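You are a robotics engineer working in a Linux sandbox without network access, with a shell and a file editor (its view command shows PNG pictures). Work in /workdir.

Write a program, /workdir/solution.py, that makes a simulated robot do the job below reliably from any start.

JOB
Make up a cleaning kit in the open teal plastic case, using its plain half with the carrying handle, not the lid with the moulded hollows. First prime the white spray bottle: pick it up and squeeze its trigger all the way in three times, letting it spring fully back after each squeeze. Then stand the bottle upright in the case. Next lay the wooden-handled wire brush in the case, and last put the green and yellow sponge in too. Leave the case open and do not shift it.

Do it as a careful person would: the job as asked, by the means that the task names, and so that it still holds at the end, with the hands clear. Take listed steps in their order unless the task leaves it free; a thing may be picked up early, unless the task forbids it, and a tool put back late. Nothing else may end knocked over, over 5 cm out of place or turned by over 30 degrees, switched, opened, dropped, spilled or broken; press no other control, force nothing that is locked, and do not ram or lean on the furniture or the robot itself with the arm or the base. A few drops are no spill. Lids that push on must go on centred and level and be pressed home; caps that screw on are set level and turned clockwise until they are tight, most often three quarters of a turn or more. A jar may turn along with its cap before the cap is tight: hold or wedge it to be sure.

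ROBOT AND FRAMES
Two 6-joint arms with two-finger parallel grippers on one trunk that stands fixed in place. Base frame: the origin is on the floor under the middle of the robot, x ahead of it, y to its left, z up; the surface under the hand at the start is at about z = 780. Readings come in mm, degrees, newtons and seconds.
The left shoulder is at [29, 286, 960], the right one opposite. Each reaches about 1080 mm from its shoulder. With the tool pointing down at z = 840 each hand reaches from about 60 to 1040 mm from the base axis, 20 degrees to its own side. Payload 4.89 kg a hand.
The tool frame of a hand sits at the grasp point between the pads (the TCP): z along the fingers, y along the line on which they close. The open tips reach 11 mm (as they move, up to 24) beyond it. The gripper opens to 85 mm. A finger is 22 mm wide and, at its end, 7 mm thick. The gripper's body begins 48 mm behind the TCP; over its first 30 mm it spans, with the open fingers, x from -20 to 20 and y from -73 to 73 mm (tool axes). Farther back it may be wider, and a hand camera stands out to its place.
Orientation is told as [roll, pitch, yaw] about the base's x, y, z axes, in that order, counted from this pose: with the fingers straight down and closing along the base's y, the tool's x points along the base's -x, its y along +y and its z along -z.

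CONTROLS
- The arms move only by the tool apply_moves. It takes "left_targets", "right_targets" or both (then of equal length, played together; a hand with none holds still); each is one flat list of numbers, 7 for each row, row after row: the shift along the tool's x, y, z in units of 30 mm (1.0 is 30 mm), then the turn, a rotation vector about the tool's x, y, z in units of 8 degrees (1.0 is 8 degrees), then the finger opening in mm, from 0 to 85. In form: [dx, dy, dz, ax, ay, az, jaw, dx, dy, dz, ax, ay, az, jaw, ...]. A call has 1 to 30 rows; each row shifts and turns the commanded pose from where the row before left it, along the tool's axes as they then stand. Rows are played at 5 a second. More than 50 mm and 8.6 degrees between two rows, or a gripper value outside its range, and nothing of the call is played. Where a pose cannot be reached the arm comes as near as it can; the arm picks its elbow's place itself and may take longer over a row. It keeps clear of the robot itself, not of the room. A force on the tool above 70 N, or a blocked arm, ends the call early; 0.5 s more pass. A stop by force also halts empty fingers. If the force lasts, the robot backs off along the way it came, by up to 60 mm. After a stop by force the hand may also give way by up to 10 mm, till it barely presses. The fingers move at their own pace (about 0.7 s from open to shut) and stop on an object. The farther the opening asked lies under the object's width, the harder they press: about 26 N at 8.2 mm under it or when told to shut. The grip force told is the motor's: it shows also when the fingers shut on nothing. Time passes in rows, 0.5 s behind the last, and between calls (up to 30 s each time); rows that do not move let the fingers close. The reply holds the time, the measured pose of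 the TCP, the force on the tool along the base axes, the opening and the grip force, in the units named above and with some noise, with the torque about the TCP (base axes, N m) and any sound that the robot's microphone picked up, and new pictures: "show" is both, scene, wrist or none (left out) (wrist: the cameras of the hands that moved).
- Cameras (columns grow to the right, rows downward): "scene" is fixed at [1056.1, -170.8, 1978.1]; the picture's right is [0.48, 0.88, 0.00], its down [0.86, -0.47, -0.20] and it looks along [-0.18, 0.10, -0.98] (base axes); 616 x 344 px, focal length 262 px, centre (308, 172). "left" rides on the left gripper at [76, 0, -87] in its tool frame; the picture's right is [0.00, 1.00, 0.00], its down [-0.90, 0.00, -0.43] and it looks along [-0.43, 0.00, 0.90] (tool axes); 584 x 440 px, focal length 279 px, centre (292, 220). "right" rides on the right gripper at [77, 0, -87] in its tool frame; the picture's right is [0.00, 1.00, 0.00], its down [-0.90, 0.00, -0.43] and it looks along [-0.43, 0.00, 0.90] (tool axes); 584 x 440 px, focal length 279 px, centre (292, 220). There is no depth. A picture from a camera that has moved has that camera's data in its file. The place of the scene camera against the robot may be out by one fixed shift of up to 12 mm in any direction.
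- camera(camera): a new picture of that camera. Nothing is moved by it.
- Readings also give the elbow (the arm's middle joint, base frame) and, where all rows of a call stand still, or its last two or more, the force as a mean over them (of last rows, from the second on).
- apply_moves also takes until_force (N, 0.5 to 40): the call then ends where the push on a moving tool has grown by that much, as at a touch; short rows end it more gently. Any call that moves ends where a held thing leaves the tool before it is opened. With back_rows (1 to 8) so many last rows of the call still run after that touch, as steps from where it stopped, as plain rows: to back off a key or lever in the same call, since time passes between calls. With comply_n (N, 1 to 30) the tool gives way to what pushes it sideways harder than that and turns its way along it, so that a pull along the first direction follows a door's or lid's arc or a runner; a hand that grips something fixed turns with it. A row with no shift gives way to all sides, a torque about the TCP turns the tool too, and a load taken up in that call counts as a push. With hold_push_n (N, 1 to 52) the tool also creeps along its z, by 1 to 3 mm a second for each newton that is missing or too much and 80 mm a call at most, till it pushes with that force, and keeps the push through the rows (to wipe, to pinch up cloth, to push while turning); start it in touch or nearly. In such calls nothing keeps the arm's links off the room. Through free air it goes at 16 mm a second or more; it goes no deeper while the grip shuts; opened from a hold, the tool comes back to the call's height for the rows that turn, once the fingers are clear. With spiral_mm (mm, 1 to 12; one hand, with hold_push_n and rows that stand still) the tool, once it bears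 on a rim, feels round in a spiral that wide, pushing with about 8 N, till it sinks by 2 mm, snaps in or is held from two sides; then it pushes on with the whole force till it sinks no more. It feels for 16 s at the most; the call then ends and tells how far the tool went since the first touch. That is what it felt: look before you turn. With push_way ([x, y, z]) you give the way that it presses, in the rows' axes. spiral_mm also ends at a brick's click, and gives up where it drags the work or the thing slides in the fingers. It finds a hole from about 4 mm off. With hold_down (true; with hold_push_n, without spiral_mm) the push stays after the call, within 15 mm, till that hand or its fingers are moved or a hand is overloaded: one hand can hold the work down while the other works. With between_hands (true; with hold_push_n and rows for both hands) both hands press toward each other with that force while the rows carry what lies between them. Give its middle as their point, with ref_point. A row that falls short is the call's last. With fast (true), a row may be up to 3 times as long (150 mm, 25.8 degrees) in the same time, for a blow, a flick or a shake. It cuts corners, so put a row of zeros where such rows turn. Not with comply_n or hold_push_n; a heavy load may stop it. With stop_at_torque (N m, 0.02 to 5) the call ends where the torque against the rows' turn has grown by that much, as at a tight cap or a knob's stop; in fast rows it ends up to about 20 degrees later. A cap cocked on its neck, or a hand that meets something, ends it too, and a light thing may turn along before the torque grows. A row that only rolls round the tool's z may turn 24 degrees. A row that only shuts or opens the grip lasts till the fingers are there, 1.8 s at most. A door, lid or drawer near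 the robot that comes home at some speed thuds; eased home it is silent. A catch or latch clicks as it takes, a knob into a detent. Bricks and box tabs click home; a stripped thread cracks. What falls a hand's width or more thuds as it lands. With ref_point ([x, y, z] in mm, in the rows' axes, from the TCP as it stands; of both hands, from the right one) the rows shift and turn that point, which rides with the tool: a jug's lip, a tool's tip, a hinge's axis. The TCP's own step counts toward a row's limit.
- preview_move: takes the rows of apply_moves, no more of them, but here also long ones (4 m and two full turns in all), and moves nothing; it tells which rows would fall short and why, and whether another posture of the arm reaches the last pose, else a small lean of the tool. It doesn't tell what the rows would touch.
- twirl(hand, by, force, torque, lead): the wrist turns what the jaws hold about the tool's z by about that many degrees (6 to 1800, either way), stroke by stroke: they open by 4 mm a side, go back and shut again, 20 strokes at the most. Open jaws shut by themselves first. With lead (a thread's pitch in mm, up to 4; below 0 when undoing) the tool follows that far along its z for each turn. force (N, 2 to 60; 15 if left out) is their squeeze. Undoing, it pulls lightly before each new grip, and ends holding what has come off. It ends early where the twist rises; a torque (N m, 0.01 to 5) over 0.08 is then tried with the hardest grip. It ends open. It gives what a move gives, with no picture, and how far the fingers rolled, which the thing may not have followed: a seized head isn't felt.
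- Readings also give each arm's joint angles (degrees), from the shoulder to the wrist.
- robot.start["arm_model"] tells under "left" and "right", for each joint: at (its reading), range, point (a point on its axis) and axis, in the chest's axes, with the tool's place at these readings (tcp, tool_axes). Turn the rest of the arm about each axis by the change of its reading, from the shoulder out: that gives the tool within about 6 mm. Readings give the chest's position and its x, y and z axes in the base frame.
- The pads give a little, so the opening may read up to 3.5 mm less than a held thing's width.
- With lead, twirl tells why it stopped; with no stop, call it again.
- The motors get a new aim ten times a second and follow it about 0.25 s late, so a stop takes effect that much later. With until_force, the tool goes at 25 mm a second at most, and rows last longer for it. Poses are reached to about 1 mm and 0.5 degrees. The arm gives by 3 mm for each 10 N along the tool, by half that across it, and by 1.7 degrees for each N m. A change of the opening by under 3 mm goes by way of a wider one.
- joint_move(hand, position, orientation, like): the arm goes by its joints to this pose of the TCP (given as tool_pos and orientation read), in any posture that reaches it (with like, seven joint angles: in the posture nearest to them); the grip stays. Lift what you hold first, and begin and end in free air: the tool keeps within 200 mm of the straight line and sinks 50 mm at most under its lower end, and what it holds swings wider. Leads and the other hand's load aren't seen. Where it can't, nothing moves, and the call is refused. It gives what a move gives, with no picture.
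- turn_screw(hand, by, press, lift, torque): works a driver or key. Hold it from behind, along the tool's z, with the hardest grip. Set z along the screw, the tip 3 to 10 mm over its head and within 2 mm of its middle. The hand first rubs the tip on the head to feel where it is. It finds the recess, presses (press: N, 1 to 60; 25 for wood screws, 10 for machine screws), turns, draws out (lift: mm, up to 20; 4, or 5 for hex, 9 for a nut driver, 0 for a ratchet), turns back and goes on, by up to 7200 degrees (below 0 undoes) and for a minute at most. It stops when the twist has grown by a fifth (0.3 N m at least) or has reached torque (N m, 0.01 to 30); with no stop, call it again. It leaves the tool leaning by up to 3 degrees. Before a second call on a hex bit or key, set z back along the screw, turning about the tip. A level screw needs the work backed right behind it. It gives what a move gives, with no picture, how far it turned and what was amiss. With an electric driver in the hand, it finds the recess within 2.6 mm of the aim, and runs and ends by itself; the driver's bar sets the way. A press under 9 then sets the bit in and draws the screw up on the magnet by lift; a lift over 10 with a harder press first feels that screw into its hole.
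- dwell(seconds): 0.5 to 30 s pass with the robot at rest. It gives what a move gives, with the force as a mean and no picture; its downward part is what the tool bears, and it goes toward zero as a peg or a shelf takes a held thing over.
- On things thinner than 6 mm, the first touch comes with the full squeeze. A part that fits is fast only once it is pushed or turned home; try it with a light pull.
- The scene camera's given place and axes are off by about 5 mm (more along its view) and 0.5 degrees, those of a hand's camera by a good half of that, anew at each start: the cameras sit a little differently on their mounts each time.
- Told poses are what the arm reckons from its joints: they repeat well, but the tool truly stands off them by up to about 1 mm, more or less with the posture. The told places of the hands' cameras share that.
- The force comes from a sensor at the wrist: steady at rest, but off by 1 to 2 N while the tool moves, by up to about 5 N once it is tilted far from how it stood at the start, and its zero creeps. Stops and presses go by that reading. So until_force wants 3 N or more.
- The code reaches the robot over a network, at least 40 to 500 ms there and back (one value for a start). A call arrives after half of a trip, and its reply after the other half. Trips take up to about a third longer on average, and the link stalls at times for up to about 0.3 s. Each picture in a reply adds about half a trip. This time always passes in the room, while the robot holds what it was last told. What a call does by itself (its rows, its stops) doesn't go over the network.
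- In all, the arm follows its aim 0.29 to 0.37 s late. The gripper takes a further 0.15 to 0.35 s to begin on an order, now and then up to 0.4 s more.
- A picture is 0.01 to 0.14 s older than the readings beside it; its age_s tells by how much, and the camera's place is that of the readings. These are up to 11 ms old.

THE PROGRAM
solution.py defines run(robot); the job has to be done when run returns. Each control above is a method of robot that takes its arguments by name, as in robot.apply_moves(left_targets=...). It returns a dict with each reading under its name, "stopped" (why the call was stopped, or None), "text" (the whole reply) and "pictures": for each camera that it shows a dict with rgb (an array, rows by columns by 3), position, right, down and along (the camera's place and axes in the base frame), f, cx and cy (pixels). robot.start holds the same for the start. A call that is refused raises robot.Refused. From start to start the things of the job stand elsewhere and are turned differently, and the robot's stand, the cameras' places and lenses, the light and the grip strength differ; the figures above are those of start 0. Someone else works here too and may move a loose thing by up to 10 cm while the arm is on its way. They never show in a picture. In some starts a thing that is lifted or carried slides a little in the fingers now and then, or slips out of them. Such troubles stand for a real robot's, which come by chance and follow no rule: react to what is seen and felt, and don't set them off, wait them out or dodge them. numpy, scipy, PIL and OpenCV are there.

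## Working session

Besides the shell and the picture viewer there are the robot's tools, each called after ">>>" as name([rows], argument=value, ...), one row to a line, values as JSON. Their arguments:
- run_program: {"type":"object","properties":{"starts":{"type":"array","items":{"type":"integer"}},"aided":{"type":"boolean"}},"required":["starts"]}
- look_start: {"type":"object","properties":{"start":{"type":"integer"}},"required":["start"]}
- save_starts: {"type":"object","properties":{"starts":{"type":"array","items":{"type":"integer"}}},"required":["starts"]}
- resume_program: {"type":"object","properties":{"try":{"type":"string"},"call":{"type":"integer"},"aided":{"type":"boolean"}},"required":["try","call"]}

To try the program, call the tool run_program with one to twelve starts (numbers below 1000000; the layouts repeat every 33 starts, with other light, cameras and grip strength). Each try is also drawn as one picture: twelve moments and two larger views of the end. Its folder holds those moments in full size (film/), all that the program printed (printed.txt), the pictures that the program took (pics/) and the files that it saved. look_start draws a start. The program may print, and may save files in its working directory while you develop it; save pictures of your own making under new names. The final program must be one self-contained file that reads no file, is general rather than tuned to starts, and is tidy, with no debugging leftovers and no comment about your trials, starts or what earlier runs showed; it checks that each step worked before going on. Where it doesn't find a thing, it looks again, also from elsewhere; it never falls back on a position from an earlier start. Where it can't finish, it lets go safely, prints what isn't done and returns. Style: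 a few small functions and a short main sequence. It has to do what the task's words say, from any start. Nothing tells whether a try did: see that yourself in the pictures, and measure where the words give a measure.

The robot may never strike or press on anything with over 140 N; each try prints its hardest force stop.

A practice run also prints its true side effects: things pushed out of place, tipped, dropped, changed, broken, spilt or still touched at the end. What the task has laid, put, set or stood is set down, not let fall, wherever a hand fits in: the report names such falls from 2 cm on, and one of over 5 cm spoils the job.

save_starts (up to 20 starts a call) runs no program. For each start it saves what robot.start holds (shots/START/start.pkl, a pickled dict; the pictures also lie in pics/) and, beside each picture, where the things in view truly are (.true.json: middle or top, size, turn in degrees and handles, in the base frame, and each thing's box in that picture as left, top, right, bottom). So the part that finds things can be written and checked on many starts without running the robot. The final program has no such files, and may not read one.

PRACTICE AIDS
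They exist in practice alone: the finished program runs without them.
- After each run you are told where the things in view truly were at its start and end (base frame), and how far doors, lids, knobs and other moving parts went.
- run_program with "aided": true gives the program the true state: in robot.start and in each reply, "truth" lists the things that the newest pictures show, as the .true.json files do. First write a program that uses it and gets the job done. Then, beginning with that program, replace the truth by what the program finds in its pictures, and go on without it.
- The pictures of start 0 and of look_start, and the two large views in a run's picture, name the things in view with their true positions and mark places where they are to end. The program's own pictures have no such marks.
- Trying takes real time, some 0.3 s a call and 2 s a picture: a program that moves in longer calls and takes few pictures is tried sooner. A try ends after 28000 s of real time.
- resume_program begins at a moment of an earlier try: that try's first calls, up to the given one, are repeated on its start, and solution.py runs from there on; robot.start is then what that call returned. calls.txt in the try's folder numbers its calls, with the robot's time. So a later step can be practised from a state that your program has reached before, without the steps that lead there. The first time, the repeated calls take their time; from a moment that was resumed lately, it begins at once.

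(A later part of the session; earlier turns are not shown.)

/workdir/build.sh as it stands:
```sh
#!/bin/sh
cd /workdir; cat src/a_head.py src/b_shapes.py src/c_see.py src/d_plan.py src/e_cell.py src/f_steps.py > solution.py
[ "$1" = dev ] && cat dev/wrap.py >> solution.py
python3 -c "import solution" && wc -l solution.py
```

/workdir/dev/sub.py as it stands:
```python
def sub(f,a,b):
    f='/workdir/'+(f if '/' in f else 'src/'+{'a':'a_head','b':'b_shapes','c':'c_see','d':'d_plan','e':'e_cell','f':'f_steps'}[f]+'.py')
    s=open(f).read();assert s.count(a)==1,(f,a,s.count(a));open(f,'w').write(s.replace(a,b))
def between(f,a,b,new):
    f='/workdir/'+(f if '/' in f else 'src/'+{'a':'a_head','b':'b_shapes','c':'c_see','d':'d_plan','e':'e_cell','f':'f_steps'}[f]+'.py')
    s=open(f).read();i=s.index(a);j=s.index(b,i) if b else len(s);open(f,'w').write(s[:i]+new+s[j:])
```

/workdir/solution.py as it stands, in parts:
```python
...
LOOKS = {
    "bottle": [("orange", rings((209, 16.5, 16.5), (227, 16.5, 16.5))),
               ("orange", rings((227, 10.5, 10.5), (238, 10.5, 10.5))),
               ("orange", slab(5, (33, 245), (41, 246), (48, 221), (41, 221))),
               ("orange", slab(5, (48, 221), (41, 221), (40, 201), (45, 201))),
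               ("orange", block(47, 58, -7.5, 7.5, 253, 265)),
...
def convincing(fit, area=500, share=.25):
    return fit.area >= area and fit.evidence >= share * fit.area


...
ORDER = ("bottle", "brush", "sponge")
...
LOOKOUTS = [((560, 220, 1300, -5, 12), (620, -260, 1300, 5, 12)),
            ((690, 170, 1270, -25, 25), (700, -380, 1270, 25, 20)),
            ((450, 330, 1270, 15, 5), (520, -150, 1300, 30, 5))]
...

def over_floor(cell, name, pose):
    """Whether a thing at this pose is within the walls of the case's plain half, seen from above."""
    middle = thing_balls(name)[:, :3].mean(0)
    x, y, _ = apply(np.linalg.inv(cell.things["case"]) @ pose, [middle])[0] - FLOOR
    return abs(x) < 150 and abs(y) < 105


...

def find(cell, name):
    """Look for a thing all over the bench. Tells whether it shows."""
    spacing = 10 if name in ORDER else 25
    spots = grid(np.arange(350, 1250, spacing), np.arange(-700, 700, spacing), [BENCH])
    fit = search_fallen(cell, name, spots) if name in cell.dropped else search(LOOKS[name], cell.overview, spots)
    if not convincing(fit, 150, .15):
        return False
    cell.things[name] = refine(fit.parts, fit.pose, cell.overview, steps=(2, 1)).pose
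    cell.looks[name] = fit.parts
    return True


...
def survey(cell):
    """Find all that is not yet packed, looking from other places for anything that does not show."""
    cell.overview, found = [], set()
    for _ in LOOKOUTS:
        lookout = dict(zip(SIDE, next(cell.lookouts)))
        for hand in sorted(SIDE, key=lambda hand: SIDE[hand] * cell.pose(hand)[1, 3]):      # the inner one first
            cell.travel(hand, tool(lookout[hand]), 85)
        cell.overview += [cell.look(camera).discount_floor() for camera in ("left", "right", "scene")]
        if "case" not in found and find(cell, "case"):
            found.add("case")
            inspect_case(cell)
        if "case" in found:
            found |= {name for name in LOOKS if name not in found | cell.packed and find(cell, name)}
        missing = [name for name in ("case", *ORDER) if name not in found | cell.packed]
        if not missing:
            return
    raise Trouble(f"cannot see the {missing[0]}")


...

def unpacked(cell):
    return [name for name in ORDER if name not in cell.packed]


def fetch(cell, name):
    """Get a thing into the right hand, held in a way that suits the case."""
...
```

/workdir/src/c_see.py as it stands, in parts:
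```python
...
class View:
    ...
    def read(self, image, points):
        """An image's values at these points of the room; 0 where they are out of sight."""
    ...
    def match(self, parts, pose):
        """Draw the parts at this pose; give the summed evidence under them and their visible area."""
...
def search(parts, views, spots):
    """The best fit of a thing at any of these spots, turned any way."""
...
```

>>> run_program(starts=[135,129,136,140,141,142,143,144], aided=true)

```text
start 135: the program ran to its end; ended at 232 s after 87 calls; force stops 0; side effects: none; picture: runs/020_start135/film.png
truly, at the start (base frame, mm): spray bottle middle [851.0, -14.0, 915.0], turned -137.0 degrees; spray bottle trigger middle [878.0, 11.0, 1005.0], turned to -0.0 degrees (shut 0.0, open 20.0); teal tool case top [904.0, -344.0, 788.0], turned 65.0 degrees; wire brush middle [707.0, -11.0, 800.0], turned 136.0 degrees; sponge middle [764.0, 99.0, 796.0]; tool case middle [936.0, -358.0, 816.0], turned 68.0 degrees; outer tool case latch middle [501.0, -318.0, 894.0], turned to 17.0 degrees (shut 0.0, open 100.0); tool case lid middle [687.0, -255.0, 816.0], turned to 175.0 degrees (shut 0.0, open 175.0); inner tool case latch middle [598.0, -81.0, 894.0], turned to 17.0 degrees (shut 0.0, open 100.0); steel surface plate middle [453.0, 0.0, 786.0], turned -45.0 degrees
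truly, at the end (base frame, mm): spray bottle middle [871.0, -278.0, 923.0], turned -112.0 degrees; spray bottle trigger middle [884.0, -244.0, 1013.0], turned to -0.0 degrees (shut 0.0, open 20.0); teal tool case top [904.0, -344.0, 788.0], turned 65.0 degrees; wire brush middle [933.0, -361.0, 808.0], turned -108.0 degrees; sponge middle [839.0, -413.0, 804.0]; tool case middle [936.0, -358.0, 816.0], turned 68.0 degrees; outer tool case latch middle [501.0, -318.0, 894.0], turned to 17.0 degrees (shut 0.0, open 100.0)
truly, parts that move: spray bottle trigger turns from 0 (shut) to 20 (open) degrees: -0 at the start, -0 to 20 on the way, -0 at the end; outer tool case latch turns from 0 (shut) to 100 (open) degrees: 17 at the start, 17 to 17 on the way, 17 at the end; tool case lid turns from 0 (shut) to 175 (open) degrees: 175 at the start, 175 to 175 on the way, 175 at the end; inner tool case latch turns from 0 (shut) to 100 (open) degrees: 17 at the start, 17 to 17 on the way, 17 at the end; tester run key slides from 0 (shut) to 2 (open) mm: -0 at the start, -0 to -0 on the way, -0 at the end; tester test key slides from 0 (shut) to 2 (open) mm: -0 at the start, -0 to -0 on the way, -0 at the end
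The bottle is primed and the kit is packed.

start 129: the program ran to its end; ended at 279 s after 103 calls; force stops 0; side effects: none; picture: runs/020_start129/film.png
truly, at the start (base frame, mm): spray bottle middle [1008.0, 141.0, 915.0], turned 25.0 degrees; spray bottle trigger middle [975.0, 126.0, 1005.0], turned to -0.0 degrees (shut 0.0, open 20.0); teal tool case top [882.0, -235.0, 788.0], turned -76.0 degrees; wire brush middle [595.0, 237.0, 800.0], turned -165.0 degrees; sponge middle [728.0, 134.0, 796.0]; tool case middle [849.0, -245.0, 816.0], turned -73.0 degrees; tester test key middle [849.0, 286.0, 852.0], slid to -0.0 (shut 0.0, open 2.0); steel surface plate middle [417.0, 35.0, 786.0], turned -45.0 degrees
truly, at the end (base frame, mm): spray bottle middle [931.0, -302.0, 923.0], turned -163.0 degrees; spray bottle trigger middle [966.0, -291.0, 1013.0], turned to -0.0 degrees (shut 0.0, open 20.0); teal tool case top [882.0, -235.0, 788.0], turned -76.0 degrees; wire brush middle [832.0, -243.0, 808.0], turned 98.0 degrees; sponge middle [905.0, -197.0, 804.0]; tool case middle [849.0, -245.0, 816.0], turned -73.0 degrees
truly, parts that move: spray bottle trigger turns from 0 (shut) to 20 (open) degrees: -0 at the start, -0 to 20 on the way, -0 at the end; tester test key slides from 0 (shut) to 2 (open) mm: -0 at the start, -0 to -0 on the way, -0 at the end; tester run key slides from 0 (shut) to 2 (open) mm: -0 at the start, -0 to -0 on the way, -0 at the end; outer tool case latch turns from 0 (shut) to 100 (open) degrees: 17 at the start, 17 to 17 on the way, 17 at the end; grinder collet turns from 0 (shut) to 360 (open) degrees: 0 at the start, 0 to 0 on the way, 0 at the end; tool case lid turns from 0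 (shut) to 175 (open) degrees: 175 at the start, 175 to 175 on the way, 175 at the end; grinder switch slides from 0 (shut) to 12 (open) mm: 0 at the start, 0 to 0 on the way, 0 at the end; inner tool case latch turns from 0 (shut) to 100 (open) degrees: 17 at the start, 17 to 17 on the way, 17 at the end
The bottle is primed and the kit is packed.

start 136: the program ran to its end; ended at 288 s after 108 calls; force stops 0; side effects: none; picture: runs/020_start136/film.png
truly, at the start (base frame, mm): spray bottle middle [687.0, -52.0, 915.0], turned -72.0 degrees; spray bottle trigger middle [676.0, -17.0, 1005.0], turned to -0.0 degrees (shut 0.0, open 20.0); teal tool case top [1075.0, -369.0, 788.0], turned 42.0 degrees; wire brush middle [675.0, 350.0, 800.0], turned -129.0 degrees; sponge middle [799.0, 135.0, 796.0]; tool case middle [1100.0, -393.0, 816.0], turned 46.0 degrees; outer tool case latch middle [712.0, -192.0, 894.0], turned to 17.0 degrees (shut 0.0, open 100.0); steel surface plate middle [488.0, 36.0, 786.0], turned -45.0 degrees; tester test key middle [920.0, 287.0, 852.0], slid to -0.0 (shut 0.0, open 2.0); inner tool case latch middle [891.0, -9.0, 894.0], turned to 17.0 degrees (shut 0.0, open 100.0)
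truly, at the end (base frame, mm): spray bottle middle [1103.0, -313.0, 923.0], turned -164.0 degrees; spray bottle trigger middle [1138.0, -302.0, 1013.0], turned to -0.0 degrees (shut 0.0, open 20.0); teal tool case top [1075.0, -369.0, 788.0], turned 42.0 degrees; wire brush middle [1088.0, -421.0, 808.0], turned -144.0 degrees; sponge middle [1012.0, -390.0, 804.0]; tool case middle [1100.0, -393.0, 816.0], turned 46.0 degrees
truly, parts that move: spray bottle trigger turns from 0 (shut) to 20 (open) degrees: -0 at the start, -0 to 20 on the way, -0 at the end; outer tool case latch turns from 0 (shut) to 100 (open) degrees: 17 at the start, 17 to 17 on the way, 17 at the end; tester test key slides from 0 (shut) to 2 (open) mm: -0 at the start, -0 to -0 on the way, -0 at the end; inner tool case latch turns from 0 (shut) to 100 (open) degrees: 17 at the start, 17 to 17 on the way, 17 at the end; tool case lid turns from 0 (shut) to 175 (open) degrees: 175 at the start, 175 to 175 on the way, 175 at the end; tester run key slides from 0 (shut) to 2 (open) mm: -0 at the start, -0 to -0 on the way, -0 at the end; carton bottom flap turns from -100 (shut) to 30 (open) degrees: 0.1 at the start, 0.1 to 0.1 on the way, 0.1 at the end; carton end flap turns from -70 (shut) to 40 (open) degrees: -0.1 at the start, -0.1 to -0.1 on the way, -0.1 at the end
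The bottle is primed and the kit is packed.

start 140: the program ran to its end; ended at 268 s after 98 calls; force stops 0; side effects: none; picture: runs/020_start140/film.png
truly, at the start (base frame, mm): spray bottle middle [1074.0, 92.0, 915.0], turned 164.0 degrees; spray bottle trigger middle [1109.0, 82.0, 1005.0], turned to -0.0 degrees (shut 0.0, open 20.0); teal tool case top [992.0, -401.0, 788.0], turned -152.0 degrees; wire brush middle [564.0, 150.0, 800.0], turned 168.0 degrees; sponge middle [764.0, 99.0, 796.0]; tool case middle [974.0, -371.0, 816.0], turned -149.0 degrees; steel surface plate middle [453.0, 0.0, 786.0], turned -45.0 degrees
truly, at the end (base frame, mm): spray bottle middle [1025.0, -315.0, 923.0], turned -149.0 degrees; spray bottle trigger middle [1057.0, -296.0, 1013.0], turned to -0.0 degrees (shut 0.0, open 20.0); teal tool case top [992.0, -401.0, 788.0], turned -152.0 degrees; wire brush middle [1015.0, -417.0, 808.0], turned -142.0 degrees; sponge middle [897.0, -415.0, 804.0]; tool case middle [974.0, -371.0, 816.0], turned -149.0 degrees
truly, parts that move: spray bottle trigger turns from 0 (shut) to 20 (open) degrees: -0 at the start, -0 to 20 on the way, -0 at the end; tester run key slides from 0 (shut) to 2 (open) mm: -0 at the start, -0 to -0 on the way, -0 at the end; tester test key slides from 0 (shut) to 2 (open) mm: -0 at the start, -0 to -0 on the way, -0 at the end; grinder collet turns from 0 (shut) to 360 (open) degrees: 0 at the start, 0 to 0 on the way, 0 at the end; tool case lid turns from 0 (shut) to 175 (open) degrees: 175 at the start, 175 to 175 on the way, 175 at the end; outer tool case latch turns from 0 (shut) to 100 (open) degrees: 17 at the start, 17 to 17 on the way, 17 at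 the end
The bottle is primed and the kit is packed.

start 141: the program ran to its end; ended at 269 s after 100 calls; force stops 0; side effects: none; picture: runs/020_start141/film.png
truly, at the start (base frame, mm): spray bottle middle [1039.0, 175.0, 915.0], turned 107.0 degrees; teal tool case top [920.0, -367.0, 788.0], turned 146.0 degrees; wire brush middle [607.0, 354.0, 800.0], turned -128.0 degrees; sponge middle [764.0, 170.0, 796.0]; tool case middle [938.0, -337.0, 816.0], turned 149.0 degrees; steel surface plate middle [453.0, 71.0, 786.0], turned -45.0 degrees
truly, at the end (base frame, mm): spray bottle middle [964.0, -448.0, 923.0], turned 149.0 degrees; spray bottle trigger middle [995.0, -467.0, 1013.0], turned to -0.0 degrees (shut 0.0, open 20.0); teal tool case top [920.0, -367.0, 788.0], turned 146.0 degrees; wire brush middle [938.0, -343.0, 808.0], turned 141.0 degrees; sponge middle [847.0, -370.0, 804.0]; tool case middle [938.0, -337.0, 816.0], turned 149.0 degrees; inner tool case latch middle [613.0, -629.0, 894.0], turned to 17.0 degrees (shut 0.0, open 100.0)
truly, parts that move: spray bottle trigger turns from 0 (shut) to 20 (open) degrees: -0 at the start, -0 to 20 on the way, -0 at the end; tool case lid turns from 0 (shut) to 175 (open) degrees: 175 at the start, 175 to 175 on the way, 175 at the end; inner tool case latch turns from 0 (shut) to 100 (open) degrees: 17 at the start, 17 to 17 on the way, 17 at the end; tester run key slides from 0 (shut) to 2 (open) mm: -0 at the start, -0 to -0 on the way, -0 at the end; tester test key slides from 0 (shut) to 2 (open) mm: -0 at the start, -0 to -0 on the way, -0 at the end; grinder collet turns from 0 (shut) to 360 (open) degrees: 0 at the start, 0 to 0 on the way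, 0 at the end; outer tool case latch turns from 0 (shut) to 100 (open) degrees: 17 at the start, 17 to 17 on the way, 17 at the end
The bottle is primed and the kit is packed.

start 142: the program ran to its end; ended at 324 s after 121 calls; force stops 0; side effects: none; picture: runs/020_start142/film.png
truly, at the start (base frame, mm): spray bottle middle [604.0, -14.0, 915.0], turned 135.0 degrees; teal tool case top [954.0, -406.0, 788.0], turned -9.0 degrees; wire brush middle [581.0, 219.0, 800.0], turned 73.0 degrees; sponge middle [728.0, 135.0, 796.0]; tool case middle [951.0, -440.0, 816.0], turned -5.0 degrees; steel surface plate middle [417.0, 36.0, 786.0], turned -45.0 degrees; outer tool case latch middle [862.0, -12.0, 894.0], turned to 17.0 degrees (shut 0.0, open 100.0)
truly, at the end (base frame, mm): spray bottle middle [1019.0, -388.0, 923.0], turned -155.0 degrees; spray bottle trigger middle [1052.0, -372.0, 1013.0], turned to -0.0 degrees (shut 0.0, open 20.0); teal tool case top [954.0, -406.0, 788.0], turned -9.0 degrees; wire brush middle [944.0, -453.0, 808.0], turned 167.0 degrees; sponge middle [877.0, -362.0, 804.0]; tool case middle [951.0, -440.0, 816.0], turned -5.0 degrees
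truly, parts that move: outer tool case latch turns from 0 (shut) to 100 (open) degrees: 17 at the start, 17 to 17 on the way, 17 at the end; spray bottle trigger turns from 0 (shut) to 20 (open) degrees: -0 at the start, -0 to 20 on the way, -0 at the end; tool case lid turns from 0 (shut) to 175 (open) degrees: 175 at the start, 175 to 175 on the way, 175 at the end; tester test key slides from 0 (shut) to 2 (open) mm: -0 at the start, -0 to -0 on the way, -0 at the end; tester run key slides from 0 (shut) to 2 (open) mm: -0 at the start, -0 to -0 on the way, -0 at the end; carton end flap turns from -70 (shut) to 40 (open) degrees: -0.1 at the start, -0.1 to -0.1 on the way, -0.1 at the end; carton bottom flap turns from -100 (shut) to 30 (open) degrees: 0.1 at the start, 0.1 to 0.1 on the way, 0.1 at the end; inner tool case latch turns from 0 (shut) to 100 (open) degrees: 17 at the start, 17 to 17 on the way, 17 at the end
Setback: the brush is no longer between the fingers.
Setback: the brush is not where it was expected.
The bottle is primed and the kit is packed.

start 143: the program ran to its end; ended at 211 s after 84 calls; force stops 0; side effects: none; picture: runs/020_start143/film.png
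truly, at the start (base frame, mm): spray bottle middle [781.0, -85.0, 915.0], turned 136.0 degrees; spray bottle trigger middle [807.0, -111.0, 1005.0], turned to -0.0 degrees (shut 0.0, open 20.0); teal tool case top [927.0, -329.0, 788.0], turned 128.0 degrees; wire brush middle [648.0, 300.0, 800.0], turned -96.0 degrees; sponge middle [728.0, 135.0, 796.0]; tool case middle [953.0, -307.0, 816.0], turned 131.0 degrees; inner tool case latch middle [553.0, -483.0, 894.0], turned to 17.0 degrees (shut 0.0, open 100.0); tool case lid middle [748.0, -483.0, 816.0], turned to 175.0 degrees (shut 0.0, open 175.0); steel surface plate middle [417.0, 36.0, 786.0], turned -45.0 degrees; outer tool case latch middle [721.0, -677.0, 894.0], turned to 17.0 degrees (shut 0.0, open 100.0)
truly, at the end (base frame, mm): spray bottle middle [948.0, -426.0, 923.0], turned 146.0 degrees; spray bottle trigger middle [979.0, -446.0, 1013.0], turned to -0.0 degrees (shut 0.0, open 20.0); teal tool case top [927.0, -329.0, 788.0], turned 128.0 degrees; wire brush middle [958.0, -310.0, 808.0], turned 131.0 degrees; sponge middle [859.0, -306.0, 804.0]; tool case middle [953.0, -307.0, 816.0], turned 131.0 degrees; inner tool case latch middle [553.0, -483.0, 894.0], turned to 17.0 degrees (shut 0.0, open 100.0)
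truly, parts that move: spray bottle trigger turns from 0 (shut) to 20 (open) degrees: -0 at the start, -0 to 20 on the way, -0 at the end; inner tool case latch turns from 0 (shut) to 100 (open) degrees: 17 at the start, 17 to 17 on the way, 17 at the end; tool case lid turns from 0 (shut) to 175 (open) degrees: 175 at the start, 175 to 175 on the way, 175 at the end; outer tool case latch turns from 0 (shut) to 100 (open) degrees: 17 at the start, 17 to 17 on the way, 17 at the end; tester run key slides from 0 (shut) to 2 (open) mm: -0 at the start, -0 to -0 on the way, -0 at the end; tester test key slides from 0 (shut) to 2 (open) mm: -0 at the start, -0 to -0 on the way, -0 at the end
The bottle is primed and the kit is packed.

start 144: the program ran to its end; ended at 229 s after 88 calls; force stops 0; side effects: none; picture: runs/020_start144/film.png
truly, at the start (base frame, mm): spray bottle middle [652.0, -59.0, 915.0], turned 103.0 degrees; spray bottle trigger middle [660.0, -95.0, 1005.0], turned to -0.0 degrees (shut 0.0, open 20.0); teal tool case top [918.0, -389.0, 788.0], turned -135.0 degrees; wire brush middle [693.0, 379.0, 800.0], turned -125.0 degrees; sponge middle [728.0, 134.0, 796.0]; tool case middle [892.0, -366.0, 816.0], turned -132.0 degrees; tester test key middle [849.0, 286.0, 852.0], slid to -0.0 (shut 0.0, open 2.0); tester run key middle [916.0, 220.0, 852.0], slid to -0.0 (shut 0.0, open 2.0); steel surface plate middle [417.0, 35.0, 786.0], turned -45.0 degrees
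truly, at the end (base frame, mm): spray bottle middle [1002.0, -353.0, 923.0], turned -148.0 degrees; spray bottle trigger middle [1033.0, -334.0, 1013.0], turned to -0.0 degrees (shut 0.0, open 20.0); teal tool case top [918.0, -389.0, 788.0], turned -136.0 degrees; wire brush middle [890.0, -363.0, 808.0], turned -128.0 degrees; sponge middle [909.0, -452.0, 804.0]; tool case middle [892.0, -366.0, 816.0], turned -132.0 degrees
truly, parts that move: spray bottle trigger turns from 0 (shut) to 20 (open) degrees: -0 at the start, -0 to 20 on the way, -0 at the end; tester test key slides from 0 (shut) to 2 (open) mm: -0 at the start, -0 to -0 on the way, -0 at the end; tester run key slides from 0 (shut) to 2 (open) mm: -0 at the start, -0 to -0 on the way, -0 at the end; tool case lid turns from 0 (shut) to 175 (open) degrees: 175 at the start, 175 to 175 on the way, 175 at the end; outer tool case latch turns from 0 (shut) to 100 (open) degrees: 17 at the start, 17 to 17 on the way, 17 at the end; inner tool case latch turns from 0 (shut) to 100 (open) degrees: 17 at the start, 17 to 17 on the way, 17 at the end; grinder switch slides from 0 (shut) to 12 (open) mm: 0 at the start, 0 to 0 on the way, 0 at the end
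The bottle is primed and the kit is packed.
```

```bash
cd /workdir; for d in runs/020_*; do echo $d $(grep TRIG $d/log.txt | sed -e 's/.*TRIG \[//' -e 's/\].*rg.*//' -e 's/\] rF.*//' | awk -F', ' '{printf "%s ", $2}') clicks $(grep -o click $d/log.txt | wc -l) stops $(grep -c "left the tool" $d/log.txt); done; sed -n '/fetch brush/,/fetch sponge/p' runs/020_start142/log.txt | cut -c1-160
```

```text
runs/020_start129 -0.0 -0.0 20.0 20.0 -0.0 -0.0 -0.0 -0.0 20.0 20.0 -0.0 -0.0 -0.0 -0.0 20.0 20.0 -0.0 -0.0 clicks 3 stops 0
runs/020_start135 -0.0 -0.0 20.0 20.0 -0.0 -0.0 -0.0 -0.0 20.0 20.0 -0.0 -0.0 -0.0 -0.0 20.0 20.0 -0.0 -0.0 clicks 3 stops 0
runs/020_start136 -0.0 -0.0 20.0 20.0 -0.0 -0.0 -0.0 -0.0 20.0 20.0 -0.0 -0.0 -0.0 -0.0 20.0 20.0 -0.0 -0.0 clicks 3 stops 0
runs/020_start140 -0.0 -0.0 20.0 20.0 -0.0 -0.0 -0.0 -0.0 20.0 20.0 -0.0 -0.0 -0.0 -0.0 20.0 20.0 -0.0 -0.0 clicks 3 stops 0
runs/020_start141 -0.0 -0.0 20.0 20.0 -0.0 -0.0 -0.0 -0.0 20.0 20.0 -0.0 -0.0 -0.0 -0.0 20.0 20.0 -0.0 -0.0 clicks 3 stops 0
runs/020_start142 -0.0 -0.0 20.0 20.0 -0.0 -0.0 -0.0 -0.0 20.0 20.0 -0.0 -0.0 -0.0 -0.0 20.0 20.0 -0.0 -0.0 clicks 3 stops 0
runs/020_start143 -0.0 -0.0 20.0 20.0 -0.0 -0.0 -0.0 -0.0 20.0 20.0 -0.0 -0.0 -0.0 -0.0 20.0 20.0 -0.0 -0.0 clicks 3 stops 0
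runs/020_start144 -0.0 -0.0 20.0 20.0 -0.0 -0.0 -0.0 -0.0 20.0 20.0 -0.0 -0.0 -0.0 -0.0 20.0 20.0 -0.0 -0.0 clicks 3 stops 0
fetch brush
plan_berths
  margin 7.2 cpu 1.7
take_hold right brush 0
   #53 t134.7 l n2 [430, 480, 1200, 0, 0] F[0.0, -0.2, -0.4] w85.1/60.7 g0.0 
   #54 t141.6 r n30 [602, 224, 910, -105, 11] F[0.2, 0.4, -0.3] w85.1/54.7 g0.1 
   #55 t143.1 r n3 [587, 239, 903, -107, 10] F[0.3, -0.1, 0.0] w85.1/54.7 g0.1 
   #56 snap 11 right
  fit brush q0.98 a14195 at [582. 218. 780.] 73 moved [ 0. -1.  0.] 0.4 ERR [-0.6 -1.4  0. ] yaw 0.0 pitch -0.0 truetilt 0
   #57 t144.6 r n2 [589, 239, 903, -107, 10] F[-0.2, -0.3, -0.1] w85.1/54.7 g0.0 
   #58 t149.6 r n14g [588, 238, 813, -107, 10] F[0.3, 0.4, 0.6] w85.1/54.5 g0.0 
   #59 t151.9 r n1 [588, 238, 814, -107, 10] F[-0.2, 0.2, 3.2] w85.1/29.7 g41.7 
   #60 t153.6 r n4 [588, 238, 863, -107, 10] F[0.2, 0.5, -0.9] w85.1/6.9 g0.1 
   #61 dwell w85.1/6.9 
TROUBLE in fetch the brush is no longer between the fingers
let_go
   #62 t156.7 r n1 [588, 238, 863, -107, 10] F[0.3, 0.2, -0.2] w85.1/26.9 g0.0 
   #63 t159.2 r n8 [588, 238, 953, -107, 10] F[0.0, 0.5, -0.6] w85.1/26.9 g0.0 
survey
   #64 t166.1 r n30 [701, -372, 1267, 23, 20] F[-0.9, -0.3, 0.3] w85.1/26.9 g0.2 
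   #65 t167.3 r n2 [700, -381, 1269, 25, 20] F[-1.4, 0.0, -0.1] w85.1/26.9 g0.1 
   #66 t169.2 r n1 [700, -381, 1269, 25, 20] F[-1.6, -0.3, 0.0] w85.1/85.1 g0.0 
   #67 t173.2 l n16 [690, 170, 1269, -25, 25] F[1.0, 1.6, 1.2] w85.1/85.1 g0.1 
   #68 snap 12 left
   #69 snap 13 right
   #70 snap 14 scene
  fit case q0.86 a70590 at [ 963. -291.  780.] -5 moved [-1.1  1.   0. ] 0.2 ERR [-0.6 -1.3  0. ] yaw -0.5 pitch -0.0 truetilt 0
   #71 t177.3 r n7 [832, -407, 1170, 1, 12] F[-1.1, -0.2, 0.5] w85.1/85.1 g0.2 
   #72 snap 15 right
  fit case q0.90 a74605 at [ 963. -291.  780.] -5 moved [-0.1 -0.   0. ] 0.2 ERR [-0.6 -1.3  0. ] yaw -0.2 pitch -0.0 truetilt 0
  fit bottle q0.71 a6092 at [1015. -388.  788.] 25 moved [3. 2. 0.] -0.0 ERR [0.  1.9 0. ] yaw 0.2 pitch -0.0 truetilt 0
  fit brush~0 q0.27 a4813 at [986. 315. 849.] 115 moved [-13.  -15.1  -1.4] 21.8 
  fit brush~0 q0.04 a4232 at [1030.  324.  780.] 115 moved [-10.  -43.9   0. ] 0.4 
  fit brush~0 q0.27 a4813 at [986. 315. 849.] 115 moved [ 0.  0. -0.] -0.0 
  fit sponge q0.92 a4871 at [729. 136. 780.] -146 moved [0. 0. 0.] 0.0 ERR [0.9 0.3 0. ] yaw -1.2 pitch -0.0 truetilt None
  fit tester q0.55 a25604 at [929. 297. 780.] 45 moved [ 0. -1.  0.] 0.0 
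fetch brush
plan_berths
  margin 7.8 cpu 1.7
bring_round brush
take_hold left brush 0
   #73 t187.8 r n16 [429, -480, 1199, 0, 0] F[-0.3, -0.2, -0.1] w85.1/85.1 g0.0 
   #74 t194.8 l n30 [778, 214, 1124, 79, -32] F[-0.6, 0.4, 0.4] w54.5/85.1 g0.0 
   #75 t197.6 l n10 [1006, 278, 982, 114, -52] F[0.6, 1.3, 2.1] w54.5/85.1 g0.0 
   #76 snap 16 left
  fit brush~0 q-0.14 a6148 at [991. 286. 855.] 90 moved [-28.9   7.3  -0. ] -24.9 
TROUBLE in take_hold the brush is not where it was expected
TROUBLE in bring_round the brush is not where it was expected
TROUBLE in fetch the brush is not where it was expected
let_go
   #77 t199.6 l n1 [1006, 278, 982, 114, -52] F[0.2, 1.5, 2.3] w74.3/85.1 g0.1 
   #78 t202.0 l n8 [978, 342, 1038, 114, -52] F[0.6, 1.8, 1.3] w74.3/85.1 g0.1 
survey
   #79 t208.6 l n28 [451, 329, 1272, 15, 5] F[-0.2, 0.2, -0.1] w74.3/85.1 g0.1 
   #80 t210.0 l n1 [451, 329, 1272, 15, 5] F[-0.2, -0.1, -0.1] w85.1/85.1 g0.0 
   #81 t213.7 r n14 [520, -150, 1299, 30, 5] F[-0.7, -0.1, 0.3] w85.1/85.1 g0.0 
   #82 snap 17 left
   #83 snap 18 right
   #84 snap 19 scene
  fit case q0.82 a50840 at [ 963. -290.  780.] -6 moved [-1.  1.  0.] 0.0 ERR [-0.7 -0.5  0. ] yaw -0.7 pitch -0.0 truetilt 0
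   #85 t219.6 r n17 [833, -407, 1168, 1, 12] F[-0.6, 0.1, 0.5] w85.1/85.1 g0.0 
   #86 snap 20 right
  fit case q0.91 a74875 at [ 964. -290.  780.] -5 moved [0.9 0.  0. ] 0.4 ERR [ 0.2 -0.6  0. ] yaw -0.2 pitch -0.0 truetilt 0
  fit bottle q0.70 a6175 at [1016. -389.  788.] 26 moved [3. 1. 0.] 0.4 ERR [0.  0.9 0. ] yaw 0.6 pitch -0.0 truetilt 0
  fit brush q0.93 a3741 at [583. 223. 779.] 71 moved [-0.3 -0.  -1. ] -0.4 ERR [-0.2 -0.1 -1. ] yaw -1.1 pitch 0.9 truetilt 0
  fit brush q0.92 a3725 at [582. 224. 780.] 71 moved [1. 1. 0.] 0.4 ERR [0.6 0.9 0. ] yaw -0.7 pitch -0.0 truetilt 0
  fit brush q0.91 a3749 at [582. 222. 780.] 71 moved [-2.  0.  0.] -0.0 ERR [-1.4  0.9  0. ] yaw -0.7 pitch -0.0 truetilt 0
  fit sponge q0.83 a2760 at [726. 134. 780.] -147 moved [ 2. -0.  0.] -1.3 ERR [-2.2  0.4  0. ] yaw -1.8 pitch -0.0 truetilt None
  fit tester q0.49 a14779 at [927. 295. 780.] 44 moved [0. 0. 0.] 0.4 
fetch brush
plan_berths
  margin 6.8 cpu 1.7
take_hold right brush 0
   #87 t227.7 l n8 [430, 480, 1200, 0, 0] F[-0.9, -0.8, -1.4] w85.1/85.1 g0.0 
   #88 t234.2 r n28 [589, 241, 902, -109, 10] F[0.5, -0.4, -0.5] w85.1/54.5 g0.0 
   #89 snap 21 right
  fit brush q0.99 a14276 at [584. 222. 780.] 72 moved [ 1. -2.  0.] 0.4 ERR [-0.5 -1.   0. ] yaw -0.3 pitch -0.0 truetilt 0
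   #90 t235.8 r n2 [591, 242, 903, -108, 10] F[-0.7, -0.1, 0.1] w85.1/54.5 g0.1 
   #91 t240.8 r n14g [590, 242, 813, -108, 10] F[0.5, 0.1, 0.5] w85.1/54.5 g0.2 
   #92 t243.1 r n1 [590, 242, 813, -108, 10] F[-0.3, 0.3, 1.2] w85.1/29.7 g41.9 
   #93 t244.8 r n4 [590, 242, 863, -108, 10] F[-0.1, 0.3, -1.6] w85.1/29.7 g41.8 
stow brush
plan_berths
  margin 6.1 cpu 1.8
   #94 t253.8 r n30 [812, -275, 936, -108, 10] F[-0.7, 0.5, -1.9] w85.1/29.7 g41.7 
   #95 t260.6 r n30 [791, -443, 936, -18, 10] F[-0.4, 0.1, -0.8] w85.1/29.7 g42.2 
   #96 t263.5 r n10 [923, -448, 910, -13, 10] F[0.1, -0.2, -1.4] w85.1/29.7 g41.8 
set_down right
   #97 t264.7 r n2 [923, -449, 910, -13, 10] F[-0.2, 0.4, -1.0] w85.1/29.7 g41.5 
   #98 t269.4 r n16g [922, -449, 829, -13, 10] F[-0.9, -0.6, -1.4] w85.1/29.7 g42.0 stopped in row 13 (right hand): the force on the tool changed by as much as 
   #99 t270.9 r n5g [923, -449, 828, -13, 10] F[-0.4, -0.6, -0.8] w85.1/29.7 g41.3 stopped in row 3 (right hand): the force on the tool changed by as much as wa
   #100 t272.4 r n1 [923, -449, 828, -13, 10] F[-0.4, 0.2, -0.2] w85.1/43.9 g0.0 
   #101 t274.4 r n6 [923, -449, 911, -13, 10] F[-0.8, 0.2, -0.1] w85.1/43.9 g0.1 
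  TRUTH wire brush [583. 223. 800.] -> [ 944. -453.  808.] yaw 167.0 tilt 0
   #102 snap 22 right
  fit brush q0.93 a14117 at [ 940. -453.  788.] 166 moved [ 3. -0.  0.] -0.4 ERR [ 3.5  1.  -0. ] yaw -0.7 pitch -0.0 truetilt 0
fetch sponge
```

```bash
cd /workdir; sed -n 80,200p src/c_see.py; python3 - <<'E'
import glob,re,collections,numpy as np
R=collections.defaultdict(list)
for f in sorted(glob.glob('runs/01[3-7]*/log.txt')+glob.glob('runs/02*/log.txt')):
    L=open(f).read().split('\n');ins=False;last={}
    for l in L:
        if l=='survey':ins=True;last={}
        elif ins and re.match(r'(fetch|stand_up|TROUBLE)',l):
            ins=False
            for n,v in last.items():R[n].append(v)
        elif ins and (m:=re.match(r'\s+fit (\w+)\S* q(\S+) a(\d+)',l)):
            e=re.search(r'ERR \[(.*?)\]',l);e=np.hypot(*np.array(e.group(1).split(),float)[:2]) if e else -1
            last[m.group(1)]=(float(m.group(2)),int(m.group(3)),round(e),f[5:-8])
for n,v in R.items():
    v.sort();print(n,len(v),v[:14])
E
```

```text
            pixel, depth = self.project(apply(pose, corners))
            if depth.min() > 15:
                drawn.append((np.ptp(corners[:, 2]) == 0, -depth.mean(), colour, pixel))
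        if not drawn:
            return 0.0, 0.0
        pixels = np.vstack([part[3] for part in drawn])
        low, high = np.clip([pixels.min(0), pixels.max(0) + 2], 0, self.open.shape[::-1]).astype(int)
        if (high <= low).any():
            return 0.0, 0.0
        window = np.s_[low[1]:high[1], low[0]:high[0]]
        colours = list({part[2] for part in drawn})
        canvas = np.zeros_like(self.open[window])
        for _, _, colour, pixel in sorted(drawn, key=lambda part: part[:2]):
            outline = cv2.convexHull(np.int32(16 * (pixel - low) + .5))
            cv2.fillConvexPoly(canvas, outline, colours.index(colour) + 1, shift=4)
        canvas *= self.open[window]
        under = {colour: self.evidence[colour][window][canvas == k + 1] for k, colour in enumerate(colours)}
        return sum(WEIGHT.get(colour, 1) * np.array([seen.sum(), seen.size]) for colour, seen in under.items())


# Which of x, y, z, roll, pitch and yaw, in a thing's own axes, a fit may change.
ON_BENCH, BETWEEN_PADS, LEANING = [0, 1, 5], [0, 2, 4], [0, 1, 2, 4, 5]
Fit = namedtuple("Fit", "pose evidence area parts")


def refine(parts, pose, views, freedom=ON_BENCH, steps=(8, 4, 2, 1)):
    """Nudge a pose while the pictures agree better."""
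    def rate(trial):
        return np.sum([view.match(parts, trial) for view in views], 0)

    corners = np.vstack([part[1] for part in parts])
    middle = (corners.min(0) + corners.max(0)) / 2
    degrees_per_mm = 2 * np.degrees(1 / np.ptp(corners, axis=0).max())
    ways = [np.array(mix) @ np.eye(6)[freedom] for mix in product((0, 1, -1), repeat=len(freedom))
            if 0 < np.count_nonzero(mix) <= 2]
    best = rate(pose)
    for step in steps:
        nudges = [frame(middle + step * way[:3], *(step * degrees_per_mm * way[:2:-1])) @ frame(-middle)
                  for way in ways]
        for _ in range(20):
            before = best[0]
            for nudge in nudges:
                rating = rate(pose @ nudge)
                if rating[0] > best[0]:
                    pose, best = pose @ nudge, rating
            if best[0] == before:
                break
    return Fit(pose, *best, parts)


def best_fit(fits):
    return max(fits, key=lambda fit: fit.evidence, default=Fit(None, 0, 0, None))


def convincing(fit, area=500, share=.25):
    return fit.area >= area and fit.evidence >= share * fit.area


def search(parts, views, spots):
    """The best fit of a thing at any of these spots, turned any way."""
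    probes = [(colour, .3 * corners.mean(0) + .7 * corners[::1 + len(corners) // 7]) for colour, corners in parts]
    middle = probes[0][1].mean(0)
    shown = np.max([view.sample(parts[0][0], spots + [0, 0, middle[2]]) for view in views], 0) > 0
    poses = frame(spots[shown][:, None], np.arange(0, 360, 10)).reshape(-1, 4, 4) @ frame(-middle * [1, 1, 0])
    votes = sum(view.sample(colour, apply(poses, points)).sum(-1) for view in views for colour, points in probes)
    fits = []
    for _ in range(3 if len(poses) else 0):
        seed = poses[votes.argmax()]
        fits += [refine(parts, seed @ frame(yaw=turn), views, steps=(12, 6, 3)) for turn in (0, 180)]
        votes[np.linalg.norm(poses[:, :3] - seed[:3], axis=1) @ [60, 0, 0, 1] < 50] = -np.inf
    return best_fit(fits)


def camera_error(picture, pose):
    """How far a hand camera sits from its told place (tool axes), read off the open fingertips."""
    edges = np.array([((-6.4, 42, 10.45), (6.4, 42, 10.45), (0, -.7, 0)),       # from, to, way to the bright side
                      ((9.4, 43, 10.45), (9.4, 47, 10.45), (0, 0, 1)),
                      ((-9.4, 42, 7.45), (-9.4, 42, -20), (0, -.7, 0)),
                      ((9.4, 50, 8.45), (9.4, 50, 2.45), (0, .7, .3))])
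    edges = np.vstack([edges, edges * [1, -1, 1]])
    errors = grid(*[np.arange(-8, 8.1, .5)] * 3)
    light = np.log(cv2.GaussianBlur(picture["rgb"].max(2).astype(np.float32), (0, 0), .8) + 20)
    view, sides = View(picture), []
    for side in (1, -1):
        points = (np.linspace(edges[:, 0], edges[:, 1], 8) + side * edges[:, 2]).reshape(-1, 3)
        pixels = view.project(apply(pose, errors[:, None] + points))[0]
        sides.append(map_coordinates(light, np.moveaxis(pixels, -1, 0)[::-1], order=1))
    return errors[np.clip(sides[0] - sides[1], -.2, .9).mean(1).argmax()]


case 108 [(0.76, 60810, 2, '017_start131'), (0.83, 78983, 3, '013_start50'), (0.84, 65587, 5, '013_start41'), (0.86, 71587, 3, '013_start49'), (0.86, 71976, 3, '014_start49'), (0.86, 72769, 2, '013_start49'), (0.86, 72979, 3, '014_start49'), (0.87, 71924, 2, '013_start49'), (0.87, 72250, 2, '013_start49'), (0.87, 72524, 3, '014_start49'), (0.87, 72551, 2, '013_start49'), (0.87, 72614, 3, '013_start49'), (0.87, 72670, 2, '013_start49'), (0.87, 72785, 2, '013_start49')]
bottle 108 [(0.24, 8716, 6, '020_start141'), (0.25, 12387, 1, '014_start59'), (0.27, 10581, 9, '014_start42'), (0.29, 13333, 5, '014_start42'), (0.3, 10762, 7, '013_start42'), (0.35, 13649, 11, '013_start50'), (0.35, 26917, 1, '014_start44'), (0.37, 26935, 2, '014_start44'), (0.37, 27020, 2, '013_start44'), (0.39, 27359, 2, '013_start44'), (0.44, 8856, 12, '013_start41'), (0.44, 15685, 2, '013_start51'), (0.44, 15892, 1, '014_start59'), (0.44, 28804, -1, '013_start44')]
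brush 86 [(0.2, 6950, 7, '014_start42'), (0.2, 7035, 8, '014_start42'), (0.23, 3873, 1135, '013_start49'), (0.24, 3799, 1138, '013_start49'), (0.25, 1765, 285, '013_start42'), (0.26, 1891, 19, '013_start41'), (0.26, 4554, 116, '013_start41'), (0.27, 4813, -1, '020_start142'), (0.28, 1124, 370, '013_start44'), (0.3, 891, 20, '017_start134'), (0.35, 2430, 1138, '013_start49'), (0.38, 4912, 4, '014_start44'), (0.39, 7794, 7, '017_start135'), (0.39, 7837, 4, '020_start135')]
sponge 108 [(0.32, 3681, 2, '016_start134'), (0.33, 3195, 3, '020_start136'), (0.45, 2953, 0, '014_start52'), (0.45, 2961, 0, '013_start52'), (0.5, 7130, 2, '013_start50'), (0.51, 5111, 1, '013_start51'), (0.53, 4103, 3, '020_start144'), (0.54, 3411, 1, '020_start142'), (0.54, 3533, 2, '013_start43'), (0.54, 5252, 5, '014_start54'), (0.55, 3403, 3, '013_start45'), (0.56, 4402, 2, '017_start131'), (0.68, 3394, 2, '014_start44'), (0.72, 7507, 2, '013_start46')]
tester 108 [(0.41, 21807, -1, '013_start48'), (0.46, 23705, -1, '014_start59'), (0.47, 31803, -1, '014_start58'), (0.48, 20838, -1, '014_start56'), (0.49, 14580, -1, '014_start49'), (0.49, 14662, -1, '013_start49'), (0.49, 14755, -1, '013_start49'), (0.49, 14779, -1, '020_start142'), (0.49, 17466, -1, '014_start42'), (0.49, 25140, -1, '014_start58'), (0.49, 26428, -1, '014_start60'), (0.49, 27224, -1, '013_start44'), (0.49, 27254, -1, '013_start44'), (0.49, 34563, -1, '013_start44')]
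```

```bash
cd /workdir/dev; python3 - <<'E'
from sub import *
sub('f', 'def find(cell, name):\n    """Look for a thing all over the bench. Tells whether it shows."""', 'def find(cell, name, share=.15):\n    """Look for a thing all over the bench. Tells whether at least this share of it shows."""')
sub('f', 'convincing(fit, 150, .15)', 'convincing(fit, 150, share)')
sub('f', '    for _ in LOOKOUTS:\n', '    for share in (.4, .3, .15):     # a poor match has to do only after the looks from elsewhere\n')
sub('f', '''            found |= {name for name in LOOKS if name not in found | cell.packed and find(cell, name)}
        missing = [name for name in ("case", *ORDER) if name not in found | cell.packed]
        if not missing:
            return
''', '''            found |= {name for name in unpacked(cell) if name not in found and find(cell, name, share)}
        missing = [name for name in ("case", *unpacked(cell)) if name not in found]
        if not missing:
            find(cell, "tester")    # it only stands in the way
            return
''')
sub('f', '''def unpacked(cell):
    return [name for name in ORDER if name not in cell.packed]


''', '')
sub('f', 'def over_floor(', '''def unpacked(cell):
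    return [name for name in ORDER if name not in cell.packed]


def over_floor(''')
E
cd ..; ./build.sh; awk 'length>120' solution.py; python3 -c "import ast;ast.parse(open('solution.py').read())"; sed -n '/^def survey/,/^def free_places/p' solution.py; cp solution.py dev/sol_021.py
```

```text
1064 solution.py
def survey(cell):
    """Find all that is not yet packed, looking from other places for anything that does not show."""
    cell.overview, found = [], set()
    for share in (.4, .3, .15):     # a poor match has to do only after the looks from elsewhere
        lookout = dict(zip(SIDE, next(cell.lookouts)))
        for hand in sorted(SIDE, key=lambda hand: SIDE[hand] * cell.pose(hand)[1, 3]):      # the inner one first
            cell.travel(hand, tool(lookout[hand]), 85)
        cell.overview += [cell.look(camera).discount_floor() for camera in ("left", "right", "scene")]
        if "case" not in found and find(cell, "case"):
            found.add("case")
            inspect_case(cell)
        if "case" in found:
            found |= {name for name in unpacked(cell) if name not in found and find(cell, name, share)}
        missing = [name for name in ("case", *unpacked(cell)) if name not in found]
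        if not missing:
            find(cell, "tester")    # it only stands in the way
            return
    raise Trouble(f"cannot see the {missing[0]}")


def free_places(cell, name, spots, yaws):
```

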